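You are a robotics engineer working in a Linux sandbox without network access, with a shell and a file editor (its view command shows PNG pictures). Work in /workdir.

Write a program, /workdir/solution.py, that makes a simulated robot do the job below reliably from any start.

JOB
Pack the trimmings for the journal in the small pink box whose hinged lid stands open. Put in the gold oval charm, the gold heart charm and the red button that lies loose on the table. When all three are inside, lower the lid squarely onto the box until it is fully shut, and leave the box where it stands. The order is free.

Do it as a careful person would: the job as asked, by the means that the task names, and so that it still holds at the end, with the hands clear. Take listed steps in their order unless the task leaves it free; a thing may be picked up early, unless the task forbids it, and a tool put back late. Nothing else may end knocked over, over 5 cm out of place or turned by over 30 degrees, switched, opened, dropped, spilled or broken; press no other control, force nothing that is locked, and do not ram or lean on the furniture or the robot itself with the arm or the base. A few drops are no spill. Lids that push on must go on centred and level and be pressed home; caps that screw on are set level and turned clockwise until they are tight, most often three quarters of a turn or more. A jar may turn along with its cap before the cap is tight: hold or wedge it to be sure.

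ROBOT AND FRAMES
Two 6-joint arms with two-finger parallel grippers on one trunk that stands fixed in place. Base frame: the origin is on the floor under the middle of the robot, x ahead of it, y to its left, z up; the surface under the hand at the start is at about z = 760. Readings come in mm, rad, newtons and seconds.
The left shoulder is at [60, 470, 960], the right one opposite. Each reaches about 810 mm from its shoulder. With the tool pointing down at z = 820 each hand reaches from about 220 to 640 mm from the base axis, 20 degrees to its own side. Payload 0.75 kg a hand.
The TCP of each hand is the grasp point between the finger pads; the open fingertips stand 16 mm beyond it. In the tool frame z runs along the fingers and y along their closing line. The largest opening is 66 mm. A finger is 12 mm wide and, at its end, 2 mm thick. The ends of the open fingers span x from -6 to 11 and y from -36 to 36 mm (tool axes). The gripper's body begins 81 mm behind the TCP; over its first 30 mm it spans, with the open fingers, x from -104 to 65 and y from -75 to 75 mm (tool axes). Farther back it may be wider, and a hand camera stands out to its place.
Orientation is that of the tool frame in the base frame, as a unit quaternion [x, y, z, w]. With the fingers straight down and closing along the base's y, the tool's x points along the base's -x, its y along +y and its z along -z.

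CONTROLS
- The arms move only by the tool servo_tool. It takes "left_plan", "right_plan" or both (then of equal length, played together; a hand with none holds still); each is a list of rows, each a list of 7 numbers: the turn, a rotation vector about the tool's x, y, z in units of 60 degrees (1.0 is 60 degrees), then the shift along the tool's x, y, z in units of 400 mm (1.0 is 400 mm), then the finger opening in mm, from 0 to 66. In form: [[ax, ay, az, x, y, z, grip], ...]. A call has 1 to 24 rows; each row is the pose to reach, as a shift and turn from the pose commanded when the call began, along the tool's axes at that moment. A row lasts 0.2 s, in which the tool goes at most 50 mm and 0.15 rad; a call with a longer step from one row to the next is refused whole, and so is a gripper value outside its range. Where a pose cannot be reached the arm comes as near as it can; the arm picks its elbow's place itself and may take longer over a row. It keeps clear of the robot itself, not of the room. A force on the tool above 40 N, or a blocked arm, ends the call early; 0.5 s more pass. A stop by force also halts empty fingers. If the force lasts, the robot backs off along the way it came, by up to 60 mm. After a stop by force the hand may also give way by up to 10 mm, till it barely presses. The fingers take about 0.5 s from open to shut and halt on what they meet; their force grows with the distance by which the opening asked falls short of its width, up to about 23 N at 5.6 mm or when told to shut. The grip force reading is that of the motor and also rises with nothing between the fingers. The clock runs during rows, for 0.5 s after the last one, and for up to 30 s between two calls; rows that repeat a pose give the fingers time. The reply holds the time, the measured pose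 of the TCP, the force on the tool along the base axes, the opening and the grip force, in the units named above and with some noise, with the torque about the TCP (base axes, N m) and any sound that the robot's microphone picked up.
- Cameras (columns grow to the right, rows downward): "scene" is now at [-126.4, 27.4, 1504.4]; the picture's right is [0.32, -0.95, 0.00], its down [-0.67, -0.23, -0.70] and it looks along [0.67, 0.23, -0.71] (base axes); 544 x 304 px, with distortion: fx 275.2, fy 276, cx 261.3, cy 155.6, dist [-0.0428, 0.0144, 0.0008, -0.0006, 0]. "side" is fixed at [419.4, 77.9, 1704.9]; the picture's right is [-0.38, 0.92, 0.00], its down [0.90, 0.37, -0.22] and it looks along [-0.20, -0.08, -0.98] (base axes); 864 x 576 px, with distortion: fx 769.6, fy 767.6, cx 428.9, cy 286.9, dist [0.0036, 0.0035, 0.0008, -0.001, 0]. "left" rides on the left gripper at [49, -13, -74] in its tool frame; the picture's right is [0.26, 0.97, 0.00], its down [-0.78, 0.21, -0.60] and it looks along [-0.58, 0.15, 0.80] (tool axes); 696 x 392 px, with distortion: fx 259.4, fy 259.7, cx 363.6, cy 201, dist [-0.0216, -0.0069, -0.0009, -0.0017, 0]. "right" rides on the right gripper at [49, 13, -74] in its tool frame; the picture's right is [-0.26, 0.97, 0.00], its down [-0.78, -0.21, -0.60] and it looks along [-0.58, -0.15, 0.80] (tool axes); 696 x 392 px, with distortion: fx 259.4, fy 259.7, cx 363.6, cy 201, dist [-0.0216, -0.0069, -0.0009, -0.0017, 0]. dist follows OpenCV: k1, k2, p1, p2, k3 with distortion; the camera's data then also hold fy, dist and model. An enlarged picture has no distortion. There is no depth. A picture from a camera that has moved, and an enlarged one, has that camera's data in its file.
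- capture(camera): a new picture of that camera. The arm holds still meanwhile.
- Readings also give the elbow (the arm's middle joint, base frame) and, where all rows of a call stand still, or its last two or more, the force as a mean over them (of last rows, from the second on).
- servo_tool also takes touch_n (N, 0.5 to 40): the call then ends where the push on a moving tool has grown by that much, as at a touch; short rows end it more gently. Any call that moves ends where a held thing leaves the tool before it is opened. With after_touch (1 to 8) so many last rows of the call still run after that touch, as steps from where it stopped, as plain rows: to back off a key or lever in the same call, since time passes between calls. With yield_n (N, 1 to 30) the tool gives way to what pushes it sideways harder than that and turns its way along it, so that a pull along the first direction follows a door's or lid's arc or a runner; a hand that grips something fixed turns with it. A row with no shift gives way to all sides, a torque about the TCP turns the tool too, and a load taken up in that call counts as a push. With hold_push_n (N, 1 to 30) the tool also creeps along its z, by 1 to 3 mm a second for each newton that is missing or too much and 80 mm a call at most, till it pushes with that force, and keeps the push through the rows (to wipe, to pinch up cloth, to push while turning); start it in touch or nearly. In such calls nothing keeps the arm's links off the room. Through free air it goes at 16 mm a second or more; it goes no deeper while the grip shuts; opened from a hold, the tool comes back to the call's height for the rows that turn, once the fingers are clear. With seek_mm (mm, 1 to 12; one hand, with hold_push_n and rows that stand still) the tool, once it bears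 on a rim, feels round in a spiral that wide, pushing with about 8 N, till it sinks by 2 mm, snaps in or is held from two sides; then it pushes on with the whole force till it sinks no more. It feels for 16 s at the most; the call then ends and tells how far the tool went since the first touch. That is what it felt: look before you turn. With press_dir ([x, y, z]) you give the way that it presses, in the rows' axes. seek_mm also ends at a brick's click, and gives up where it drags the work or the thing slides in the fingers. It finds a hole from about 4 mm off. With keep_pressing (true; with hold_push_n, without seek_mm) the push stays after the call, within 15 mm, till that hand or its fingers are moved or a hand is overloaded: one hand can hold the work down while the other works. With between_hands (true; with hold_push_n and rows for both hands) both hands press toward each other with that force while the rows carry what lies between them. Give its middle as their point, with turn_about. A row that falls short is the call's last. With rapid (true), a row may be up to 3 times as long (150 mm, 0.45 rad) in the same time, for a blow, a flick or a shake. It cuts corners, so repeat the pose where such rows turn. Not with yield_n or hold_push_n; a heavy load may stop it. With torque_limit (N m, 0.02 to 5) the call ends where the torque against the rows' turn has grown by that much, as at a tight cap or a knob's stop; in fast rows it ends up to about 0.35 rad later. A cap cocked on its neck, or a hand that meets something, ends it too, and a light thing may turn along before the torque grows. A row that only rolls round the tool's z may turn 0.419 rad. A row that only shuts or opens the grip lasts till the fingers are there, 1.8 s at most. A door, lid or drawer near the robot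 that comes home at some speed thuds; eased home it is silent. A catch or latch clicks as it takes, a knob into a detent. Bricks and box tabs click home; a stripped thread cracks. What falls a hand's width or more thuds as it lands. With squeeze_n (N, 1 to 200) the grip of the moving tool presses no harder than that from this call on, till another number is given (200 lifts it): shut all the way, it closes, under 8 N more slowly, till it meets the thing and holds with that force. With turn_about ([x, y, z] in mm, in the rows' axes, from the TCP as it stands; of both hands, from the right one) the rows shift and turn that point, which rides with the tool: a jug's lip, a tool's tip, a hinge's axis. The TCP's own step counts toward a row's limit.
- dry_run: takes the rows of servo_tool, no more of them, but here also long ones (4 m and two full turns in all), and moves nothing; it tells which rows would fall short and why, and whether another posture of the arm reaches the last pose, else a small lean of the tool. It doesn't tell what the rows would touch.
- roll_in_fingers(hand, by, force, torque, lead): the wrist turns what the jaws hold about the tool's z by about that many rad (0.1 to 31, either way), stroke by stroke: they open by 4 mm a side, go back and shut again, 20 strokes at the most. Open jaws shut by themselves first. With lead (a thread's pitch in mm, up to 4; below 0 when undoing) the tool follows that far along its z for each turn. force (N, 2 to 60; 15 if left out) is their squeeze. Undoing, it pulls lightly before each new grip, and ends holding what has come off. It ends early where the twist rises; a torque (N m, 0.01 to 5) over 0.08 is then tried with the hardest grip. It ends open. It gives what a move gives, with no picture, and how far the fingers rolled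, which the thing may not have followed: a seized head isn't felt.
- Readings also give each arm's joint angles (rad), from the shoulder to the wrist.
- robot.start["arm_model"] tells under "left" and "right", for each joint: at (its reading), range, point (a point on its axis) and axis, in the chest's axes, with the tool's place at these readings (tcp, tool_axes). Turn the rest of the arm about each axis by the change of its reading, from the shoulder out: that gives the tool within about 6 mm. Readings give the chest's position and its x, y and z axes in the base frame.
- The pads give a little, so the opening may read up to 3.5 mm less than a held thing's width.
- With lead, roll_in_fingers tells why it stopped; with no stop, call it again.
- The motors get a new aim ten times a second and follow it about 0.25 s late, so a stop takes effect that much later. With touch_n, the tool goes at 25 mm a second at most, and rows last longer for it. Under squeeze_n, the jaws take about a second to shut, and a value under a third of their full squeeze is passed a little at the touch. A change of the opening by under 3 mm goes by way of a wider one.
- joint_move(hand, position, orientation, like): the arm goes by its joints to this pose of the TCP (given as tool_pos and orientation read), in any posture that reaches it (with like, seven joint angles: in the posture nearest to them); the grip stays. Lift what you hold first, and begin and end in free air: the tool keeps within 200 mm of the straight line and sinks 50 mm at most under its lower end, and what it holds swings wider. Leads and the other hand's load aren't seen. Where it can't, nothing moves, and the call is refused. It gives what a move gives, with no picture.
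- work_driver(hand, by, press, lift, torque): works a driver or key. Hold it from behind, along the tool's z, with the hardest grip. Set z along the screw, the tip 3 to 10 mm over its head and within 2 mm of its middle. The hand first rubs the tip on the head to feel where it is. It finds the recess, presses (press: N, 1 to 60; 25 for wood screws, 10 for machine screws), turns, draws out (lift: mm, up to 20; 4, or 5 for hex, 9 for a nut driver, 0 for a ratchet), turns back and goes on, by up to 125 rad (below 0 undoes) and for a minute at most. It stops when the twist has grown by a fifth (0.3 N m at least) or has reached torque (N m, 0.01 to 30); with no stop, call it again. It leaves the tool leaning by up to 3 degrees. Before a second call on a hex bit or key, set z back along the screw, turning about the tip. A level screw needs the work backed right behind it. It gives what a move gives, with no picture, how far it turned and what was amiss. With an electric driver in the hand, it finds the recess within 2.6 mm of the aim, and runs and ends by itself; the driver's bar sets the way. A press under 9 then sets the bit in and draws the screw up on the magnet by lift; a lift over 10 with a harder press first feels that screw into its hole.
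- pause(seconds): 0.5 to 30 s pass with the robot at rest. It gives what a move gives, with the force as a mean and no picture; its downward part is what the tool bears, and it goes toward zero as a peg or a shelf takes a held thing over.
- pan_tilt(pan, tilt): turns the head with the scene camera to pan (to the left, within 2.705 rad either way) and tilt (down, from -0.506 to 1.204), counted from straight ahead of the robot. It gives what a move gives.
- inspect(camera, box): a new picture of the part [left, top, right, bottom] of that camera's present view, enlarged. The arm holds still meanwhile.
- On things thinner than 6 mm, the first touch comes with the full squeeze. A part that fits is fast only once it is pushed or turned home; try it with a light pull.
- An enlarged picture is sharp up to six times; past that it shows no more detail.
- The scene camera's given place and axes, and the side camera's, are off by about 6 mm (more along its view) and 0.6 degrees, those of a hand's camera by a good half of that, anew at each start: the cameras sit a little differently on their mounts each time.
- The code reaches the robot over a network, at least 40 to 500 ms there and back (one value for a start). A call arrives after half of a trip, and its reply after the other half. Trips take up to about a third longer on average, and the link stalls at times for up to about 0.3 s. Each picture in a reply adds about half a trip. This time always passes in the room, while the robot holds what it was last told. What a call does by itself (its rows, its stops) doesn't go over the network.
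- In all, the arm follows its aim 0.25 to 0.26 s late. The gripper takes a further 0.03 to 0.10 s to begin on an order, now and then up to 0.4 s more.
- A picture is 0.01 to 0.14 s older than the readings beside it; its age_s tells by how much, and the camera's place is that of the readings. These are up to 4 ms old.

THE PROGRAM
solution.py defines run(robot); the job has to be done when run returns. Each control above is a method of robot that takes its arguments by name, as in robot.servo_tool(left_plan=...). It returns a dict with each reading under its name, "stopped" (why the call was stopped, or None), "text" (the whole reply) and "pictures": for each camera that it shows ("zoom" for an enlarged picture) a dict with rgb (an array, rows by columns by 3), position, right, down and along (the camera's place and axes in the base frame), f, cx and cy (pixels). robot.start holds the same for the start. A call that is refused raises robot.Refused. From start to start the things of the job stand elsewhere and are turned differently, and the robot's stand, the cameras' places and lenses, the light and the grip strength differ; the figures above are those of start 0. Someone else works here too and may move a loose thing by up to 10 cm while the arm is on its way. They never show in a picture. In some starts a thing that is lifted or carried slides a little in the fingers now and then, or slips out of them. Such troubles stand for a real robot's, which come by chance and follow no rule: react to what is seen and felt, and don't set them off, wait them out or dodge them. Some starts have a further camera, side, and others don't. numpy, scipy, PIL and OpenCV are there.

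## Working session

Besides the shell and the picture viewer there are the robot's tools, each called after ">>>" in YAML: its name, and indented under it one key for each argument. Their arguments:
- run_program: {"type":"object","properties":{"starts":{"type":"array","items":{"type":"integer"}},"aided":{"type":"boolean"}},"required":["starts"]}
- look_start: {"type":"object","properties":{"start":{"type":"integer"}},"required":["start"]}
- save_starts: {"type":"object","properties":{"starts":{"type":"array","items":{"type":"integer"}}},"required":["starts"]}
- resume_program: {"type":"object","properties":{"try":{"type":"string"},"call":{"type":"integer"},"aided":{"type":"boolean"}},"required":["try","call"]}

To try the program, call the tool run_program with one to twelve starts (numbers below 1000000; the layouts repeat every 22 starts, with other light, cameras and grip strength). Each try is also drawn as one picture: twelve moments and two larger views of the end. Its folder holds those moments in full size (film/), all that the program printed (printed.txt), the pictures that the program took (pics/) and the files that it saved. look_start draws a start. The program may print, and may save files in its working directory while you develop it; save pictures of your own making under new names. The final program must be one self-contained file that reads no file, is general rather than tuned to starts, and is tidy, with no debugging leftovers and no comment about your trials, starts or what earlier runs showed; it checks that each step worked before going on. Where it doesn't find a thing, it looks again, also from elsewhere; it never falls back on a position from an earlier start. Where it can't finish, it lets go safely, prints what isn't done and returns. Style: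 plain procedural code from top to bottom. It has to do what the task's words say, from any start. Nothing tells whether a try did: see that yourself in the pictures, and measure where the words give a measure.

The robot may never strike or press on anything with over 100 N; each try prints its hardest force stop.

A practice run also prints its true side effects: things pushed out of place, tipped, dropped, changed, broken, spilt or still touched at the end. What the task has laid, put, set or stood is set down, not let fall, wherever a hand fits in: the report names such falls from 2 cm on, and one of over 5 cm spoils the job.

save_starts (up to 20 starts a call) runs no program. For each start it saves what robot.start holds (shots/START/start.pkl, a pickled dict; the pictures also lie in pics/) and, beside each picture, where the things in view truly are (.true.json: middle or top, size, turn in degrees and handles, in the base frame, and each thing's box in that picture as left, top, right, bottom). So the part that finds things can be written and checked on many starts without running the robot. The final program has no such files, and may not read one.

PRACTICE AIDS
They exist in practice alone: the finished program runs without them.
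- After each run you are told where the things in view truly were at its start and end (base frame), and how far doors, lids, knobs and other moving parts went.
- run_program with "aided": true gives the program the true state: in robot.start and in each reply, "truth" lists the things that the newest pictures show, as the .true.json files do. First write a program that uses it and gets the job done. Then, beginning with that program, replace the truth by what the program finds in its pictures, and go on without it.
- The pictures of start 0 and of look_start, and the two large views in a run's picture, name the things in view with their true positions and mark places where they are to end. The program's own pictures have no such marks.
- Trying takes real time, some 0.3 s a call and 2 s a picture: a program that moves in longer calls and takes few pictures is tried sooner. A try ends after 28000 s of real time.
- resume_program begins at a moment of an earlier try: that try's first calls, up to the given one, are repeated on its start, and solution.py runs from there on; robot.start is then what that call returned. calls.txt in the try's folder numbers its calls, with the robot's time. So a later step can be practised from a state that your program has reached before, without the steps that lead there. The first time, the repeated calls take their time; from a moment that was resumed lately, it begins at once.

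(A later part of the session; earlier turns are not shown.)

>>> run_program:
  starts: [1011,1012,1013,1014,1015,1016,1017,1018,1019,1020,1021]

```text
start 1011: the program ran to its end; ended at 442 s after 244 calls; force stops 0; side effects: none; picture: runs/025_start1011/film.png
truly, at the start (base frame, mm): oval charm middle [354.0, 112.0, 761.0], turned 13.0 degrees; box of brass charms middle [454.0, 82.0, 778.0], turned 104.0 degrees; heart charm middle [399.0, -130.0, 761.0], turned 9.0 degrees; button middle [266.0, -104.0, 762.0], turned 54.0 degrees; lid of the box of brass charms middle [396.0, 68.0, 842.0], turned to 105.0 degrees (shut 0.0, open 105.0); square acrylic block middle [552.0, -221.0, 770.0], turned -77.0 degrees; long lettering stamp middle [552.0, -221.0, 764.0], turned 103.0 degrees
truly, at the end (base frame, mm): oval charm middle [449.0, 54.0, 765.0], turned -59.0 degrees; box of brass charms middle [450.0, 83.0, 778.0], turned 105.0 degrees; heart charm middle [444.0, 88.0, 765.0], turned 75.0 degrees; button middle [465.0, 68.0, 768.0], turned 75.0 degrees; lid of the box of brass charms middle [454.0, 84.0, 799.0], turned to -0.0 degrees (shut 0.0, open 105.0); white tag middle [540.0, -660.0, 760.0], turned -96.0 degrees; ink pad lid middle [614.0, -328.0, 766.0], turned -4.0 degrees; manila tag middle [535.0, 755.0, 760.0], turned -82.0 degrees; square acrylic block middle [552.0, -221.0, 770.0], turned -77.0 degrees; long lettering stamp middle [552.0, -221.0, 764.0], turned 103.0 degrees; heat tool switch middle [660.0, -671.0, 820.0], slid to 0.0 (shut 0.0, open 12.0)
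truly, parts that move: lid of the box of brass charms turns from 0 (shut) to 105 (open) degrees: 105 at the start, -0 to 105 on the way, -0 at the end; heat tool switch slides from 0 (shut) to 12 (open) mm: 0 at the start, 0 to 0 on the way, 0 at the end
[160] Setback: the button is not where it was seen
[244] The trimmings are in the box and its lid is shut.

start 1012: the program ran to its end; ended at 287 s after 149 calls; force stops 0; side effects: none; picture: runs/025_start1012/film.png
truly, at the start (base frame, mm): oval charm middle [373.0, 187.0, 761.0], turned -171.0 degrees; box of brass charms middle [414.0, -7.0, 778.0], turned 68.0 degrees; heart charm middle [461.0, -195.0, 761.0], turned 48.0 degrees; button middle [404.0, -151.0, 762.0], turned 116.0 degrees; lid of the box of brass charms middle [359.0, 16.0, 842.0], turned to 105.0 degrees (shut 0.0, open 105.0); square acrylic block middle [552.0, -172.0, 770.0], turned -77.0 degrees; long lettering stamp middle [552.0, -172.0, 764.0], turned 103.0 degrees; pink ledger card middle [616.0, 33.0, 763.0], turned -82.0 degrees; scrap paper sheet middle [656.0, 72.0, 763.0], its own corners [[522.0, 219.0, 763.0], [565.0, -104.0, 763.0], [789.0, -74.0, 763.0], [746.0, 249.0, 763.0]], 100% lying open
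truly, at the end (base frame, mm): oval charm middle [400.0, -42.0, 765.0], turned 84.0 degrees; box of brass charms middle [408.0, -7.0, 778.0], turned 66.0 degrees; heart charm middle [417.0, 17.0, 765.0], turned -37.0 degrees; button middle [395.0, -7.0, 766.0], turned -162.0 degrees; lid of the box of brass charms middle [412.0, -9.0, 799.0], turned to -0.0 degrees (shut 0.0, open 105.0); white tag middle [540.0, -610.0, 760.0], turned -96.0 degrees; heat tool switch middle [660.0, -621.0, 820.0], slid to 0.0 (shut 0.0, open 12.0); heat tool middle [660.0, -608.0, 788.0], turned -90.0 degrees; kraft backing card middle [535.0, -750.0, 760.0], turned -86.0 degrees; heat tool cord middle [462.0, -796.0, 765.0]; ink pad lid middle [614.0, -278.0, 766.0], turned -4.0 degrees
truly, parts that move: lid of the box of brass charms turns from 0 (shut) to 105 (open) degrees: 105 at the start, -0 to 105 on the way, -0 at the end; heat tool switch slides from 0 (shut) to 12 (open) mm: 0 at the start, 0 to 0 on the way, 0 at the end
[149] The trimmings are in the box and its lid is shut.

start 1013: the program ran to its end; ended at 371 s after 208 calls; force stops 0; side effects: none; picture: runs/025_start1013/film.png
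truly, at the start (base frame, mm): oval charm middle [447.0, 158.0, 761.0], turned 103.0 degrees; box of brass charms middle [356.0, 90.0, 778.0], turned -66.0 degrees; heart charm middle [390.0, -152.0, 761.0], turned -109.0 degrees; button middle [361.0, -81.0, 762.0], turned -68.0 degrees; lid of the box of brass charms middle [410.0, 115.0, 842.0], turned to 105.0 degrees (shut 0.0, open 105.0); square acrylic block middle [552.0, -172.0, 770.0], turned -77.0 degrees; long lettering stamp middle [552.0, -172.0, 764.0], turned 103.0 degrees; pink ledger card middle [616.0, 33.0, 763.0], turned -82.0 degrees; scrap paper sheet middle [656.0, 72.0, 763.0], its own corners [[522.0, 219.0, 763.0], [565.0, -104.0, 763.0], [789.0, -74.0, 763.0], [746.0, 249.0, 763.0]], 100% lying open
truly, at the end (base frame, mm): oval charm middle [376.0, 67.0, 765.0], turned -66.0 degrees; box of brass charms middle [356.0, 87.0, 778.0], turned -65.0 degrees; heart charm middle [355.0, 120.0, 765.0], turned 51.0 degrees; button middle [357.0, 91.0, 766.0], turned 160.0 degrees; lid of the box of brass charms middle [353.0, 86.0, 799.0], turned to -0.0 degrees (shut 0.0, open 105.0); white tag middle [540.0, -610.0, 760.0], turned -96.0 degrees; heat tool switch middle [660.0, -621.0, 820.0], slid to 0.0 (shut 0.0, open 12.0); ink pad lid middle [614.0, -278.0, 766.0], turned -4.0 degrees; heat tool middle [660.0, -608.0, 788.0], turned -90.0 degrees; heat tool cord middle [462.0, -796.0, 765.0]; kraft backing card middle [535.0, -750.0, 760.0], turned -86.0 degrees
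truly, parts that move: lid of the box of brass charms turns from 0 (shut) to 105 (open) degrees: 105 at the start, -0 to 105 on the way, -0 at the end; heat tool switch slides from 0 (shut) to 12 (open) mm: 0 at the start, 0 to 0 on the way, 0 at the end
[208] The trimmings are in the box and its lid is shut.

start 1014: the program ran to its end; ended at 399 s after 211 calls; force stops 0; side effects: none; picture: runs/025_start1014/film.png
truly, at the start (base frame, mm): oval charm middle [451.0, 205.0, 761.0], turned 107.0 degrees; box of brass charms middle [375.0, -36.0, 778.0], turned -87.0 degrees; heart charm middle [455.0, -118.0, 761.0], turned -70.0 degrees; button middle [291.0, -9.0, 762.0], turned -30.0 degrees; lid of the box of brass charms middle [435.0, -33.0, 842.0], turned to 105.0 degrees (shut 0.0, open 105.0); square acrylic block middle [552.0, -172.0, 770.0], turned -77.0 degrees; long lettering stamp middle [552.0, -172.0, 764.0], turned 103.0 degrees; pink ledger card middle [616.0, 33.0, 763.0], turned -82.0 degrees; ink pad lid middle [614.0, -278.0, 766.0], turned -4.0 degrees; scrap paper sheet middle [656.0, 72.0, 763.0], its own corners [[522.0, 219.0, 763.0], [565.0, -104.0, 763.0], [789.0, -74.0, 763.0], [746.0, 249.0, 763.0]], 100% lying open; black ink pad middle [659.0, -159.0, 771.0], turned -74.0 degrees
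truly, at the end (base frame, mm): oval charm middle [393.0, -59.0, 765.0], turned -101.0 degrees; box of brass charms middle [380.0, -31.0, 778.0], turned -88.0 degrees; heart charm middle [387.0, 1.0, 765.0], turned 177.0 degrees; button middle [372.0, -37.0, 766.0], turned -66.0 degrees; lid of the box of brass charms middle [376.0, -31.0, 799.0], turned to -0.0 degrees (shut 0.0, open 105.0); white tag middle [540.0, -610.0, 760.0], turned -96.0 degrees; heat tool switch middle [660.0, -621.0, 820.0], slid to 0.0 (shut 0.0, open 12.0); ink pad lid middle [614.0, -278.0, 766.0], turned -4.0 degrees; heat tool middle [660.0, -608.0, 788.0], turned -90.0 degrees; heat tool cord middle [462.0, -796.0, 765.0]; kraft backing card middle [535.0, -750.0, 760.0], turned -86.0 degrees
truly, parts that move: lid of the box of brass charms turns from 0 (shut) to 105 (open) degrees: 105 at the start, -0 to 105 on the way, -0 at the end; heat tool switch slides from 0 (shut) to 12 (open) mm: 0 at the start, 0 to 0 on the way, 0 at the end
[25] Setback: the oval charm is not where it was seen
[211] The trimmings are in the box and its lid is shut.

start 1015: the program ran to its end; ended at 270 s after 181 calls; force stops 0; side effects: none; picture: runs/025_start1015/film.png
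truly, at the start (base frame, mm): oval charm middle [493.0, 152.0, 761.0], turned 49.0 degrees; box of brass charms middle [378.0, 55.0, 778.0], turned 23.0 degrees; heart charm middle [485.0, -68.0, 761.0], turned -137.0 degrees; button middle [405.0, -33.0, 762.0], turned -83.0 degrees; lid of the box of brass charms middle [354.0, 110.0, 842.0], turned to 105.0 degrees (shut 0.0, open 105.0); square acrylic block middle [602.0, -171.0, 770.0], turned -77.0 degrees; long lettering stamp middle [602.0, -171.0, 764.0], turned 103.0 degrees; pink ledger card middle [665.0, 33.0, 763.0], turned -82.0 degrees; scrap paper sheet middle [705.0, 72.0, 763.0], its own corners [[572.0, 219.0, 763.0], [615.0, -104.0, 763.0], [839.0, -74.0, 763.0], [796.0, 249.0, 763.0]], 100% lying open
truly, at the end (base frame, mm): oval charm middle [354.0, 41.0, 765.0], turned 22.0 degrees; box of brass charms middle [376.0, 58.0, 778.0], turned 22.0 degrees; heart charm middle [398.0, 77.0, 765.0], turned 102.0 degrees; button middle [369.0, 69.0, 766.0], turned -85.0 degrees; lid of the box of brass charms middle [378.0, 55.0, 799.0], turned to -0.0 degrees (shut 0.0, open 105.0); white tag middle [590.0, -610.0, 760.0], turned -96.0 degrees
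truly, parts that move: lid of the box of brass charms turns from 0 (shut) to 105 (open) degrees: 105 at the start, -0 to 105 on the way, -0 at the end
[181] The trimmings are in the box and its lid is shut.

start 1016: the program ran to its end; ended at 342 s after 180 calls; force stops 0; side effects: none; picture: runs/025_start1016/film.png
truly, at the start (base frame, mm): oval charm middle [504.0, 213.0, 761.0], turned -29.0 degrees; box of brass charms middle [446.0, 85.0, 778.0], turned 60.0 degrees; heart charm middle [413.0, -210.0, 761.0], turned 33.0 degrees; button middle [326.0, -175.0, 762.0], turned 20.0 degrees; lid of the box of brass charms middle [394.0, 115.0, 842.0], turned to 105.0 degrees (shut 0.0, open 105.0); square acrylic block middle [552.0, -171.0, 770.0], turned -77.0 degrees; long lettering stamp middle [552.0, -171.0, 764.0], turned 103.0 degrees; pink ledger card middle [615.0, 33.0, 763.0], turned -82.0 degrees; scrap paper sheet middle [655.0, 72.0, 763.0], its own corners [[522.0, 219.0, 763.0], [565.0, -104.0, 763.0], [789.0, -74.0, 763.0], [746.0, 249.0, 763.0]], 100% lying open; black ink pad middle [659.0, -159.0, 771.0], turned -74.0 degrees; ink pad lid middle [614.0, -278.0, 766.0], turned -4.0 degrees; 11 Janvier 1896 date stamp middle [744.0, 284.0, 769.0], turned -80.0 degrees; craft mat middle [748.0, 66.0, 761.0], turned -90.0 degrees; No 7 number stamp middle [741.0, 328.0, 769.0], turned -80.0 degrees; Fevrier month stamp middle [767.0, 278.0, 769.0], turned -80.0 degrees
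truly, at the end (base frame, mm): oval charm middle [433.0, 57.0, 765.0], turned -112.0 degrees; box of brass charms middle [442.0, 84.0, 778.0], turned 59.0 degrees; heart charm middle [464.0, 110.0, 765.0], turned -49.0 degrees; button middle [453.0, 82.0, 766.0], turned -93.0 degrees; lid of the box of brass charms middle [446.0, 82.0, 799.0], turned to -0.0 degrees (shut 0.0, open 105.0); white tag middle [540.0, -610.0, 760.0], turned -96.0 degrees; heat tool switch middle [660.0, -621.0, 820.0], slid to 0.0 (shut 0.0, open 12.0); ink pad lid middle [614.0, -278.0, 766.0], turned -4.0 degrees; heat tool middle [660.0, -608.0, 788.0], turned -90.0 degrees; kraft backing card middle [535.0, -750.0, 760.0], turned -86.0 degrees; heat tool cord middle [462.0, -796.0, 765.0]
truly, parts that move: lid of the box of brass charms turns from 0 (shut) to 105 (open) degrees: 105 at the start, -0 to 105 on the way, -0 at the end; heat tool switch slides from 0 (shut) to 12 (open) mm: 0 at the start, 0 to 0 on the way, 0 at the end
[180] The trimmings are in the box and its lid is shut.

start 1017: the program ran to its end; ended at 391 s after 205 calls; force stops 0; side effects: none; picture: runs/025_start1017/film.png
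truly, at the start (base frame, mm): oval charm middle [504.0, 145.0, 761.0], turned 30.0 degrees; box of brass charms middle [398.0, 5.0, 778.0], turned 85.0 degrees; heart charm middle [472.0, -143.0, 761.0], turned -163.0 degrees; button middle [435.0, -168.0, 762.0], turned 111.0 degrees; lid of the box of brass charms middle [338.0, 10.0, 842.0], turned to 105.0 degrees (shut 0.0, open 105.0); square acrylic block middle [602.0, -222.0, 770.0], turned -77.0 degrees; long lettering stamp middle [602.0, -222.0, 764.0], turned 103.0 degrees; pink ledger card middle [665.0, -17.0, 763.0], turned -82.0 degrees
truly, at the end (base frame, mm): oval charm middle [381.0, -27.0, 765.0], turned 103.0 degrees; box of brass charms middle [394.0, 5.0, 778.0], turned 84.0 degrees; heart charm middle [387.0, 31.0, 765.0], turned -26.0 degrees; button middle [399.0, 4.0, 766.0], turned -145.0 degrees; lid of the box of brass charms middle [398.0, 4.0, 799.0], turned to -0.0 degrees (shut 0.0, open 105.0); white tag middle [590.0, -660.0, 760.0], turned -96.0 degrees
truly, parts that move: lid of the box of brass charms turns from 0 (shut) to 105 (open) degrees: 105 at the start, -0 to 105 on the way, -0 at the end
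[22] Setback: the oval charm is not where it was seen
[100] Setback: the fingers came down beside the heart charm
[205] The trimmings are in the box and its lid is shut.

start 1018: the program ran to its end; ended at 296 s after 150 calls; force stops 0; side effects: none; picture: runs/025_start1018/film.png
truly, at the start (base frame, mm): oval charm middle [475.0, 146.0, 761.0], turned 84.0 degrees; box of brass charms middle [460.0, 5.0, 778.0], turned 81.0 degrees; heart charm middle [482.0, -187.0, 761.0], turned -149.0 degrees; button middle [465.0, -234.0, 762.0], turned 65.0 degrees; lid of the box of brass charms middle [401.0, 14.0, 842.0], turned to 105.0 degrees (shut 0.0, open 105.0); square acrylic block middle [602.0, -171.0, 770.0], turned -77.0 degrees; long lettering stamp middle [602.0, -171.0, 764.0], turned 103.0 degrees; ink pad lid middle [664.0, -278.0, 766.0], turned -4.0 degrees; black ink pad middle [709.0, -159.0, 771.0], turned -74.0 degrees; pink ledger card middle [665.0, 33.0, 763.0], turned -82.0 degrees
truly, at the end (base frame, mm): oval charm middle [447.0, -30.0, 765.0], turned 111.0 degrees; box of brass charms middle [455.0, 4.0, 778.0], turned 79.0 degrees; heart charm middle [462.0, 33.0, 765.0], turned 146.0 degrees; button middle [436.0, 9.0, 766.0], turned 158.0 degrees; lid of the box of brass charms middle [459.0, 3.0, 799.0], turned to -0.0 degrees (shut 0.0, open 105.0); white tag middle [590.0, -610.0, 760.0], turned -96.0 degrees
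truly, parts that move: lid of the box of brass charms turns from 0 (shut) to 105 (open) degrees: 105 at the start, -0 to 105 on the way, -0 at the end
[150] The trimmings are in the box and its lid is shut.

start 1019: the program ran to its end; ended at 318 s after 156 calls; force stops 0; side effects: none; picture: runs/025_start1019/film.png
truly, at the start (base frame, mm): oval charm middle [471.0, 14.0, 761.0], turned -103.0 degrees; box of brass charms middle [349.0, 73.0, 778.0], turned -23.0 degrees; heart charm middle [436.0, -87.0, 761.0], turned 38.0 degrees; button middle [384.0, -136.0, 762.0], turned 1.0 degrees; lid of the box of brass charms middle [372.0, 128.0, 842.0], turned to 105.0 degrees (shut 0.0, open 105.0); pink ledger card middle [615.0, -17.0, 763.0], turned -82.0 degrees; scrap paper sheet middle [656.0, 22.0, 763.0], its own corners [[522.0, 169.0, 763.0], [565.0, -154.0, 763.0], [789.0, -124.0, 763.0], [746.0, 199.0, 763.0]], 100% lying open; square acrylic block middle [552.0, -222.0, 770.0], turned -77.0 degrees; long lettering stamp middle [552.0, -222.0, 764.0], turned 103.0 degrees; 11 Janvier 1896 date stamp middle [744.0, 234.0, 769.0], turned -80.0 degrees
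truly, at the end (base frame, mm): oval charm middle [377.0, 70.0, 765.0], turned -37.0 degrees; box of brass charms middle [349.0, 77.0, 778.0], turned -24.0 degrees; heart charm middle [328.0, 99.0, 765.0], turned -151.0 degrees; button middle [350.0, 76.0, 766.0], turned -15.0 degrees; lid of the box of brass charms middle [348.0, 73.0, 799.0], turned to -0.0 degrees (shut 0.0, open 105.0); white tag middle [540.0, -660.0, 760.0], turned -96.0 degrees; ink pad lid middle [614.0, -328.0, 766.0], turned -4.0 degrees; square acrylic block middle [552.0, -222.0, 770.0], turned -77.0 degrees; long lettering stamp middle [552.0, -222.0, 764.0], turned 103.0 degrees; manila tag middle [535.0, 755.0, 760.0], turned -82.0 degrees; heat tool switch middle [660.0, -671.0, 820.0], slid to 0.0 (shut 0.0, open 12.0)
truly, parts that move: lid of the box of brass charms turns from 0 (shut) to 105 (open) degrees: 105 at the start, -0 to 105 on the way, -0 at the end; heat tool switch slides from 0 (shut) to 12 (open) mm: 0 at the start, 0 to 0 on the way, 0 at the end
[156] The trimmings are in the box and its lid is shut.

start 1020: the program ran to its end; ended at 390 s after 204 calls; force stops 0; side effects: none; picture: runs/025_start1020/film.png
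truly, at the start (base frame, mm): oval charm middle [340.0, 182.0, 761.0], turned 103.0 degrees; box of brass charms middle [398.0, 84.0, 778.0], turned -115.0 degrees; heart charm middle [354.0, -161.0, 761.0], turned 41.0 degrees; button middle [380.0, -25.0, 762.0], turned 65.0 degrees; lid of the box of brass charms middle [452.0, 59.0, 842.0], turned to 105.0 degrees (shut 0.0, open 105.0); square acrylic block middle [552.0, -171.0, 770.0], turned -77.0 degrees; long lettering stamp middle [552.0, -171.0, 764.0], turned 103.0 degrees; pink ledger card middle [615.0, 33.0, 763.0], turned -82.0 degrees; black ink pad middle [659.0, -159.0, 771.0], turned -74.0 degrees; ink pad lid middle [614.0, -278.0, 766.0], turned -4.0 degrees; scrap paper sheet middle [655.0, 72.0, 763.0], its own corners [[522.0, 219.0, 763.0], [565.0, -104.0, 763.0], [789.0, -74.0, 763.0], [746.0, 249.0, 763.0]], 100% lying open; 11 Janvier 1896 date stamp middle [744.0, 284.0, 769.0], turned -80.0 degrees; No 7 number stamp middle [741.0, 328.0, 769.0], turned -80.0 degrees; Fevrier month stamp middle [767.0, 278.0, 769.0], turned -80.0 degrees
truly, at the end (base frame, mm): oval charm middle [422.0, 104.0, 765.0], turned 77.0 degrees; box of brass charms middle [401.0, 82.0, 778.0], turned -114.0 degrees; heart charm middle [395.0, 55.0, 765.0], turned -38.0 degrees; button middle [421.0, 79.0, 766.0], turned 129.0 degrees; lid of the box of brass charms middle [397.0, 84.0, 799.0], turned to -0.0 degrees (shut 0.0, open 105.0); white tag middle [540.0, -610.0, 760.0], turned -96.0 degrees; heat tool switch middle [660.0, -621.0, 820.0], slid to 0.0 (shut 0.0, open 12.0); ink pad lid middle [614.0, -278.0, 766.0], turned -4.0 degrees; heat tool middle [660.0, -608.0, 788.0], turned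 -90.0 degrees; kraft backing card middle [535.0, -750.0, 760.0], turned -86.0 degrees; heat tool cord middle [462.0, -796.0, 765.0]
truly, parts that move: lid of the box of brass charms turns from 0 (shut) to 105 (open) degrees: 105 at the start, -0 to 105 on the way, -0 at the end; heat tool switch slides from 0 (shut) to 12 (open) mm: 0 at the start, 0 to 0 on the way, 0 at the end
[204] The trimmings are in the box and its lid is shut.

start 1021: the program ran to its end; ended at 355 s after 185 calls; force stops 0; side effects: none; picture: runs/025_start1021/film.png
truly, at the start (base frame, mm): oval charm middle [377.0, 147.0, 761.0], turned 65.0 degrees; box of brass charms middle [449.0, -10.0, 778.0], turned 64.0 degrees; heart charm middle [396.0, -170.0, 761.0], turned -1.0 degrees; button middle [333.0, -112.0, 762.0], turned -39.0 degrees; lid of the box of brass charms middle [395.0, 17.0, 842.0], turned to 105.0 degrees (shut 0.0, open 105.0); square acrylic block middle [552.0, -271.0, 770.0], turned -77.0 degrees; long lettering stamp middle [552.0, -271.0, 764.0], turned 103.0 degrees; pink ledger card middle [615.0, -67.0, 763.0], turned -82.0 degrees
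truly, at the end (base frame, mm): oval charm middle [447.0, 18.0, 765.0], turned -140.0 degrees; box of brass charms middle [441.0, -12.0, 778.0], turned 61.0 degrees; heart charm middle [471.0, 2.0, 765.0], turned -38.0 degrees; button middle [427.0, -9.0, 766.0], turned -127.0 degrees; lid of the box of brass charms middle [445.0, -14.0, 799.0], turned to -0.0 degrees (shut 0.0, open 105.0); manila tag middle [535.0, 705.0, 760.0], turned -82.0 degrees; white tag middle [540.0, -710.0, 760.0], turned -96.0 degrees; ink pad lid middle [614.0, -378.0, 766.0], turned -4.0 degrees; square acrylic block middle [552.0, -271.0, 770.0], turned -77.0 degrees; long lettering stamp middle [552.0, -271.0, 764.0], turned 103.0 degrees
truly, parts that move: lid of the box of brass charms turns from 0 (shut) to 105 (open) degrees: 105 at the start, -0 to 105 on the way, -0 at the end
[185] The trimmings are in the box and its lid is shut.
```

```bash
cd /workdir; cat dev/build.sh; dev/build.sh; wc solution.py; sed -n 1,420p solution.py
```

```text
#!/bin/bash
# build.sh [extra dev files...]; no args = final
cd /workdir
python - "$@" <<'P'
import sys,glob
s='\n\n'.join(open(f).read() for f in sorted(glob.glob('src/*.py')))
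for f in sys.argv[1:]: s+=open('dev/'+f+'.py').read()
open('solution.py','w').write(s); compile(s,'solution.py','exec'); print(s.count('\n'),'lines')
P
1554 lines
 1554  9715 74123 solution.py
"""Put the two gold charms and the red button into the pink box, then lower its lid.

The head camera finds the box. Its known shape then serves as a gauge: each hand picture of it
refines both its place and the zero errors of that arm's joints. Lengths are in mm, angles in rad.
A pose is a pair (TCP position, tool axes as columns). The box's own frame has its origin on the
table under its middle, x along the hinge, y toward the hinge and z up.
"""
from functools import cache
from itertools import product

import cv2
import numpy as np
from scipy.ndimage import map_coordinates
from scipy.sparse.csgraph import dijkstra
from scipy.spatial.transform import Rotation

DEG = np.pi / 180
UP = np.array([0.0, 0.0, 1.0])
TABLE = 760.0

# The arms. The left one mirrors the right one in its three rolling joints.
HANDS = ("left", "right")
OTHER = {"left": "right", "right": "left"}
MIRROR = {"left": -1, "right": 1}
SHOULDER = {"left": np.array([60.0, 470, 960]), "right": np.array([60.0, -470, 960])}
UPPER_ARM, FOREARM, HAND_LENGTH, CRANK = 305.9, 300.0, 199.7, 0.1961
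JOINT_LOW = np.array([-2.6, -1.2, 0.50, -1.9, 0.30, -2.9])
JOINT_HIGH = np.array([2.6, 1.16, 2.80, 1.9, 2.05, 2.9])
PLATFORM = np.array([[-400.0, -640, 700], [178, 640, 835]])

# The gripper, in the tool frame. A finger section is (z, x from, x to, y from, y to), with y
# counted outward from half the opening; the edges are those that the hand camera sees in outline.
TIP = np.array([3.0, 0, 16])
TIPS_TOGETHER = 4
FINGER = np.array([(16, -2, 9, 0, 2), (-23, -16, 17, 3, 19), (-33, -20, 23, 4, 22), (-42, -24, 29, 4, 23),
                   (-50, -26, 31, 4, 23), (-62, -26, 30, 4, 23), (-78, -26, 30, 4, 23)], float)
FINGER_EDGES = [((14.9, 15.5, -15), (8.6, 2.05, 16), 14), ((8.6, 0, 16), (-1.1, 0, 16), 5),
                ((-1.1, 0, 16), (-19.6, 5.1, -35), 18)]
CAMERA = {"left": np.array([48.7, -12.9, -74.2]), "right": np.array([48.7, 12.9, -74.2])}
GRIPPER_BODY = [((-27, -76, -108), (27, 76, -77)), ((-36, -45, -108), (36, 45, -77)), ((30, -26, -96), (65, 26, -72)),
                ((-116, -30, -145), (-30, 30, -102)), ((-34, -36, -240), (34, 36, -108))]

# The box and its lid (as it lies when shut), as lowest and highest corners in the box's frame.
BODY = np.array([[-60, -42.5, 0], [60, 42.5, 35.5]])
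LID = np.array([[-60, -50.5, 36.5], [60, 42.7, 41.5]])
HINGE = np.array([0, 44.5, 36])
WALL = 4.0
WALLS = np.array([[BODY[0], (-56, 42.5, 35.5)], [BODY[0], (60, -38.5, 35.5)],
                  [(56, -42.5, 0), BODY[1]], [(-60, 38.5, 0), BODY[1]]])
LID_LENGTH = 95.0
LID_OPEN, LID_TIPPED, LID_FALLS, LID_SHUT = 105 * DEG, 80 * DEG, 58 * DEG, 2.5 * DEG

# The trimmings: colour, length and width of the ellipse that matches the outline, and the outline's waviness.
TRIMMINGS = {"oval charm": ("gold", (27.7, 18.5), 0.01), "heart charm": ("gold", (25.3, 20.2), 0.135),
             "button": ("red", (21.7, 20.8), 0.02)}
THICK = 3.0

# Heights over the table: for looking, for free travel, and for a carried thing, which stays low in case it slips.
LOOK_HEIGHT, SAFE_HEIGHT, OVER_RIM, OVER_TABLE = 165, 150, 44, 18

# Costs of plans: of sliding a thing out first, of handing it on by way of the table, of tipping the lid forward
# to get behind the box, of a tight plan, and of one too tight to try.
SLIDE_COST, RELAY_COST, TIPPING_COST, TIGHT, TOO_TIGHT = 3, 10, 10, 34, 45
MOST_SETBACKS = 12

# Places in the vector of estimates: joint zero errors, the box (x, y, z, yaw) and the lid's angle.
ZEROS = {"left": slice(0, 6), "right": slice(6, 12)}
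BOX = slice(12, 17)
ZERO_SPREAD = np.array([0.8, 0.6, 0.8, 2.6, 1.6, 2.6]) * DEG


class Setback(Exception):
    """A step did not work out; the caller looks again and retries."""


# ---------------------------------------------------------------- geometry

def turned(axes, angles):
    return Rotation.from_euler(axes, angles).as_matrix()


def spun(vector):
    return Rotation.from_rotvec(vector).as_matrix()


def length(vectors):
    return np.linalg.norm(vectors, axis=-1)


def lattice(*axes):
    return np.array(list(product(*axes)), float)


def ring(middle, radius, count=8):
    angles = np.arange(count) * 2 * np.pi / count
    return middle + radius * np.c_[np.cos(angles), np.sin(angles), np.zeros(count)]


def forward(hand, q):
    """The pose at these joint angles."""
    m = MIRROR[hand]
    upper, fore = turned("ZY", [[m * q[0], q[1] + CRANK], [m * q[0], q[1] + q[2]]])
    axes = fore @ turned("ZYZ", [m * q[3], q[4], m * q[5]])
    return SHOULDER[hand] + UPPER_ARM * upper[:, 2] + FOREARM * fore[:, 2] + HAND_LENGTH * axes[:, 2], axes


def inverse(hand, pose):
    """Joint angles for a pose or a stack of poses; out of reach, the elbow comes out straight."""
    at, axes = pose
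    m = MIRROR[hand]
    x, y, z = (at - HAND_LENGTH * axes[..., 2] - SHOULDER[hand]).T
    heading = np.arctan2(y, x)
    cosine = (x * x + y * y + z * z - UPPER_ARM ** 2 - FOREARM ** 2) / (2 * UPPER_ARM * FOREARM)
    bend = np.arccos(np.clip(cosine, -1, 1))
    lean = np.arctan2(np.hypot(x, y), z) - np.arctan2(FOREARM * np.sin(bend), UPPER_ARM + FOREARM * np.cos(bend))
    w = np.swapaxes(turned("ZY", np.stack([heading, lean + bend], -1)), -1, -2) @ axes
    return np.stack([m * heading, lean - CRANK, bend + CRANK, m * np.arctan2(w[..., 1, 2], w[..., 0, 2]),
                     np.arccos(np.clip(w[..., 2, 2], -1, 1)), m * np.arctan2(w[..., 2, 1], -w[..., 2, 0])], -1)


def in_range(q, slack=0.0):
    slack = slack * np.array([1, 0.3, 1, 1, 1, 1])
    return np.all((q > JOINT_LOW - slack) & (q < JOINT_HIGH + slack), axis=-1)


def tip_of(pose):
    return pose[0] + pose[1] @ TIP


def tip_at(point, axes):
    return point - axes @ TIP, axes


def backed(pose, rise):
    """The pose drawn back along the fingers till it is that much higher."""
    at, axes = pose
    return at + axes[..., 2] * rise / axes[..., 2:, 2], axes


def box_axes(box):
    c, s = np.cos(box[3]), np.sin(box[3])
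    return np.array([[c, -s, 0], [s, c, 0], [0, 0, 1]])


def to_box(box, points):
    return (points - box[:3]) @ box_axes(box)


def from_box(box, points):
    return points @ box_axes(box).T + box[:3]


def rebased(pose, old_box, new_box):
    """A pose that was planned for one place of the box, carried over to another."""
    return from_box(new_box, to_box(old_box, pose[0])), box_axes(new_box) @ box_axes(old_box).T @ pose[1]


def swung(points, angle):
    """Points in the box's frame, carried along with the lid as it opens by that angle."""
    c, s = np.cos(angle), np.sin(angle)
    return (points - HINGE) @ np.array([[1, 0, 0], [0, c, -s], [0, s, c]]) + HINGE


def over_floor(box, point):
    return bool(np.all(np.abs(to_box(box, point)[:2]) < BODY[1, :2] - WALL))


def gap_to(points, low, high):
    return length(np.maximum(np.maximum(low - points, points - high), 0))


@cache
def gripper_points(opening):
    """Points on the gripper's skin, in the tool frame."""
    points = []
    for z in np.arange(FINGER[0, 0], FINGER[-1, 0], -5):
        x0, x1, y0, y1 = [np.interp(-z, -FINGER[:, 0], FINGER[:, k]) for k in range(1, 5)]
        ys = np.array([y0, y1]) + opening / 2
        points.append(lattice(np.linspace(x0, x1, int((x1 - x0) / 10) + 2), np.r_[ys, -ys], [z]))
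    for low, high in GRIPPER_BODY:
        block = lattice(*[np.linspace(a, b, int((b - a) / 14) + 2) for a, b in zip(low, high)])
        points.append(block[np.any((block == low) | (block == high), axis=1)])
    return np.vstack(points)


def clearance(box, pose, skin, avoid=()):
    """The gripper's least distance from the box, the robot's platform, the desk's litter and places to avoid."""
    world = skin @ pose[1].T + pose[0]
    points = to_box(box, world)
    gaps = [gap_to(world, *PLATFORM) - 15, np.where(skin[:, 2] < -60, points[:, 2] - 20, np.inf),
            gap_to(swung(points, -box[4]), *LID)] + [gap_to(points, *wall) for wall in WALLS]
    for place in avoid:
        offset = world - place
        gaps.append(np.hypot(np.maximum(length(offset[:, :2]) - 11, 0), np.maximum(offset[:, 2], 0)))
    return float(np.min(np.min(gaps, axis=0) - 0.02 * (TIP[2] - skin[:, 2])))


def in_sight(box, eye, points):
    """Whether the lines from an eye to these points pass clear of the box's walls and lid."""
    clear = True
    for (low, high), angle in zip([LID, *WALLS], [box[4], 0, 0, 0, 0]):
        a, b = swung(to_box(box, eye), -angle), swung(to_box(box, points), -angle)
        t0, t1 = (low - a) / (b - a + 1e-9), (high - a) / (b - a + 1e-9)
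        clear = clear & (np.minimum(t0, t1).max(axis=-1) > np.minimum(np.maximum(t0, t1).min(axis=-1), 1))
    return clear


# ---------------------------------------------------------------- moving the arms

def read_pose(job, hand):
    reading = job["reading"]
    return np.array(reading[hand + "_tool_pos"], float), Rotation.from_quat(reading[hand + "_orientation"]).as_matrix()


def joints(job, hand):
    """The arm's joint angles, corrected for their zero errors."""
    return inverse(hand, read_pose(job, hand)) + job["est"][ZEROS[hand]]


def pose_now(job, hand):
    return forward(hand, joints(job, hand))


def height_of(job, pose):
    return tip_of(pose)[2] - job["est"][BOX][2]


def upward_force(job, hand):
    return job["reading"][hand + "_force"][2]


def holds_thing(job, hand):
    return job["grip"][hand] == 0 and 10 < job["reading"][hand + "_grip_width"] < 32


def command(job, hand, aims, grips):
    """Send commanded poses and openings, cut into steps that a row may take."""
    steps, (at, axes) = [], job["aim"][hand]
    for (next_at, next_axes), grip in zip(aims, grips):
        turn = Rotation.from_matrix(axes.T @ next_axes).as_rotvec()
        count = int(max(length(next_at - at) / 48, length(turn) / 0.145)) + 1
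        steps += [(at + (next_at - at) * t, axes @ spun(turn * t), grip) for t in np.arange(1, count + 1) / count]
        at, axes = next_at, next_axes
    while steps:
        part, steps = steps[:20], steps[20:]
        at, axes = job["aim"][hand]
        rows = [np.r_[Rotation.from_matrix(axes.T @ a).as_rotvec() / (60 * DEG), (p - at) @ axes / 400, g].tolist()
                for p, a, g in part]
        reply = job["reading"] = job["robot"].servo_tool(**{hand + "_plan": rows})
        job["aim"][hand], job["grip"][hand] = part[-1][:2], part[-1][2]
        if reply["stopped"] or "out of reach" in reply["text"]:
            job["aim"][hand] = read_pose(job, hand)
            job["way"][hand] = np.zeros(6)
            raise Setback(f"the {hand} arm stopped short: {reply['stopped'] or 'out of reach'}")


def friction_lead(q, way):
    """How far each joint's command has to lead it, to keep it moving this way against friction and weight."""
    reach = (UPPER_ARM * np.sin(q[1] + CRANK) + FOREARM * np.sin(q[1] + q[2])) / 500 - 1
    sag = np.array([0, -13 - 36 * reach, 2 + 15 * reach, 0, -3, 0])
    friction = np.array([2.5, 19 + 8 * reach, 7, 2, 4, 3.5])
    return (sag + friction * way) / 1000


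def surplus_lead(job, hand):
    """How much farther the command leads each joint than friction and weight account for."""
    q = joints(job, hand)
    return inverse(hand, job["aim"][hand]) + job["est"][ZEROS[hand]] - q - friction_lead(q, job["way"][hand])


def follow(job, hand, poses, grips=None):
    """Lead the hand through these poses, one to a row, starting from where it has truly got to. A joint keeps its
    surplus lead till it turns back; then it gets the surplus that it has usually needed of late."""
    zeros, start, usual = job["est"][ZEROS[hand]], joints(job, hand), job["surplus"][hand]
    q, way, surplus = start, job["way"][hand], surplus_lead(job, hand)
    grips = list(np.broadcast_to(job["grip"][hand] if grips is None else grips, len(poses)))
    aims = []
    for pose in poses:
        goal = inverse(hand, pose)
        turns_back = (np.abs(goal - q) > 0.001) & (np.sign(goal - q) != way)
        way = np.where(turns_back, np.sign(goal - q), way)
        surplus = np.where(turns_back, usual, surplus)
        aims.append(forward(hand, goal - zeros + friction_lead(goal, way) + surplus))
        q = goal
    job["way"][hand] = way
    command(job, hand, aims + aims[-1:] * 2, grips + grips[-1:] * 2)
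    moved_on = (joints(job, hand) - start) * way > 0.02
    job["surplus"][hand] = usual + 0.3 * moved_on * (surplus_lead(job, hand) - usual)


def straight(start, goal, step):
    turn = Rotation.from_matrix(start[1].T @ goal[1]).as_rotvec()
    count = int(max(length(goal[0] - start[0]), 200 * length(turn)) / step) + 1
    return [(start[0] + (goal[0] - start[0]) * t, start[1] @ spun(turn * t)) for t in np.arange(1, count + 1) / count]


def sweep(hand, start, goal):
    """Poses evenly spaced in the joints, lifted where the fingertips would sag on the way."""
    q0, q1 = inverse(hand, start), inverse(hand, goal)
    count = int(np.max(np.abs(q1 - q0) / [0.06, 0.07, 0.1, 0.12, 0.1, 0.12])) + 1
    poses = []
    for t in np.arange(1, count + 1) / count:
        pose = forward(hand, q0 + (q1 - q0) * t)
        sag = (1 - t) * tip_of(start)[2] + t * tip_of(goal)[2] - tip_of(pose)[2]
        poses.append(backed(pose, max(sag, 0)))
    return poses


def glide(job, hand, goal, step=12, grip=None):
    follow(job, hand, straight(pose_now(job, hand), goal, step), grip)


def home_in(job, hand, goal):
    """Glide slowly to a pose, and again if the hand comes to rest to one side of it."""
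    for _ in range(3):
        glide(job, hand, goal, 8)
        if length((pose_now(job, hand)[0] - goal[0])[:2]) < 2.5:
            return


def set_grip(job, hand, opening):
    command(job, hand, [job["aim"][hand]] * 3, [opening] * 3)


def eased(hand, pose):
    """The pose, leant a little about the fingertips if the elbow is so straight that friction would read as a blow."""
    wrist = pose[0] - HAND_LENGTH * pose[1][:, 2] - SHOULDER[hand]
    lean = np.clip(length(wrist) - 575, 0, 30) / (HAND_LENGTH + TIP[2])
    return tip_at(tip_of(pose), spun(lean * np.cross(pose[1][:, 2], wrist / length(wrist))) @ pose[1])


def raised(job, hand, pose, height):
    """The pose drawn back along the fingers till their tips are that high over the table, or as high as can be."""
    poses = [backed(pose, by) for by in np.arange(height - height_of(job, pose), 0, -10)]
    if height >= SAFE_HEIGHT:
        poses = [eased(hand, higher) for higher in poses]
    return next((higher for higher in poses if in_range(inverse(hand, higher), 0.12)), pose)


def rise(job, hand, height):
    goal = raised(job, hand, pose_now(job, hand), height)
    for _ in range(2):
        if pose_now(job, hand)[0][2] < goal[0][2] - 5:
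            glide(job, hand, goal, 15)


def travel(job, hand, goal, grip=None):
    """Go to a pose in free air, crossing at the least height that clears the box."""
    skin = gripper_points(max(job["reading"][hand + "_grip_width"], grip or 0))
    start = pose_now(job, hand)
    for height in range(SAFE_HEIGHT, 260, 15):
        ends = [raised(job, hand, pose, height) for pose in (start, goal)]
        if all(clearance(job["est"][BOX], pose, skin) > 14 for pose in [ends[0]] + sweep(hand, *ends)):
            rise(job, hand, height)
            follow(job, hand, sweep(hand, pose_now(job, hand), ends[1]), grip)
            if height > height_of(job, goal) + 1:
                glide(job, hand, goal, 15)
            return
    raise Setback(f"the {hand} hand has no clear way")


def park(job, hand, outward=55 * DEG):
    """Fold the arm up to its own side of the box, clear of the other arm and of the head camera's view."""
    dx, dy = (job["est"][BOX][:3] - SHOULDER[hand])[:2]
    waist = np.clip(MIRROR[hand] * np.arctan2(dy, dx) - outward, -1.7, 0)
    q = np.array([waist, -0.3, 1.95, 0, np.pi - 1.65, 0])
    if np.max(np.abs(joints(job, hand) - q)) > 0.2:
        rise(job, hand, 170)
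        follow(job, hand, sweep(hand, pose_now(job, hand), forward(hand, q)))


def nudge(job, hand, shift):
    at, axes = job["aim"][hand]
    command(job, hand, [(at + shift, axes)] * 2, [job["grip"][hand]] * 2)


def touch_down(job, hand):
    """Sink in small steps till the hand no longer follows and the force rises, then ease off to a light touch."""
    floor, friction = read_pose(job, hand)[0][2] - 18, 0
    for _ in range(20):
        before = read_pose(job, hand)[0][2]
        nudge(job, hand, (-1.5 if upward_force(job, hand) > 2 else -3) * UP)
        height = read_pose(job, hand)[0][2]
        if before - height > 0.8:
            friction = min(upward_force(job, hand), 9)
        elif upward_force(job, hand) > max(friction + 2, 8.5):
            for _ in range(3):
                if upward_force(job, hand) > 5:
                    nudge(job, hand, (upward_force(job, hand) - 1) / 3 * UP)
            return
        if height < floor:
            break
    raise Setback("the fingertips felt nothing under them")


# ---------------------------------------------------------------- pictures

def project(view, points, distort=True):
    x, y, z = np.moveaxis((points - view["at"]) @ view["axes"], -1, 0)
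    x, y = x / np.maximum(z, 1), y / np.maximum(z, 1)
    if distort:
        k1, k2, p1, p2 = view["dist"][:4]
        r2 = np.minimum(x * x + y * y, 3.5)
        bulge = 1 + k1 * r2 + k2 * r2 * r2 + np.clip(2 * (p1 * y + p2 * x), -0.1, 0.1)
        x, y = x * bulge + p2 * r2, y * bulge + p1 * r2
    return np.stack([x, y], -1) * view["focal"] + view["centre"]


def on_plane(view, pixels, z):
    """Where the rays through these pixels come down to a height."""
    flat = (np.reshape(pixels, (-1, 1, 2)) - view["centre"]) / view["focal"]
    flat = cv2.undistortPoints(flat, np.eye(3), view["dist"])[:, 0]
    rays = np.c_[flat, np.ones(len(flat))] @ view["axes"].T
    return view["at"] + rays * (z - view["at"][2]) / np.minimum(rays[:, 2:], -0.01)


def sample(image, pixels, outside=0.0):
    return map_coordinates(image, [pixels[..., 1], pixels[..., 0]], order=1, cval=outside)
```

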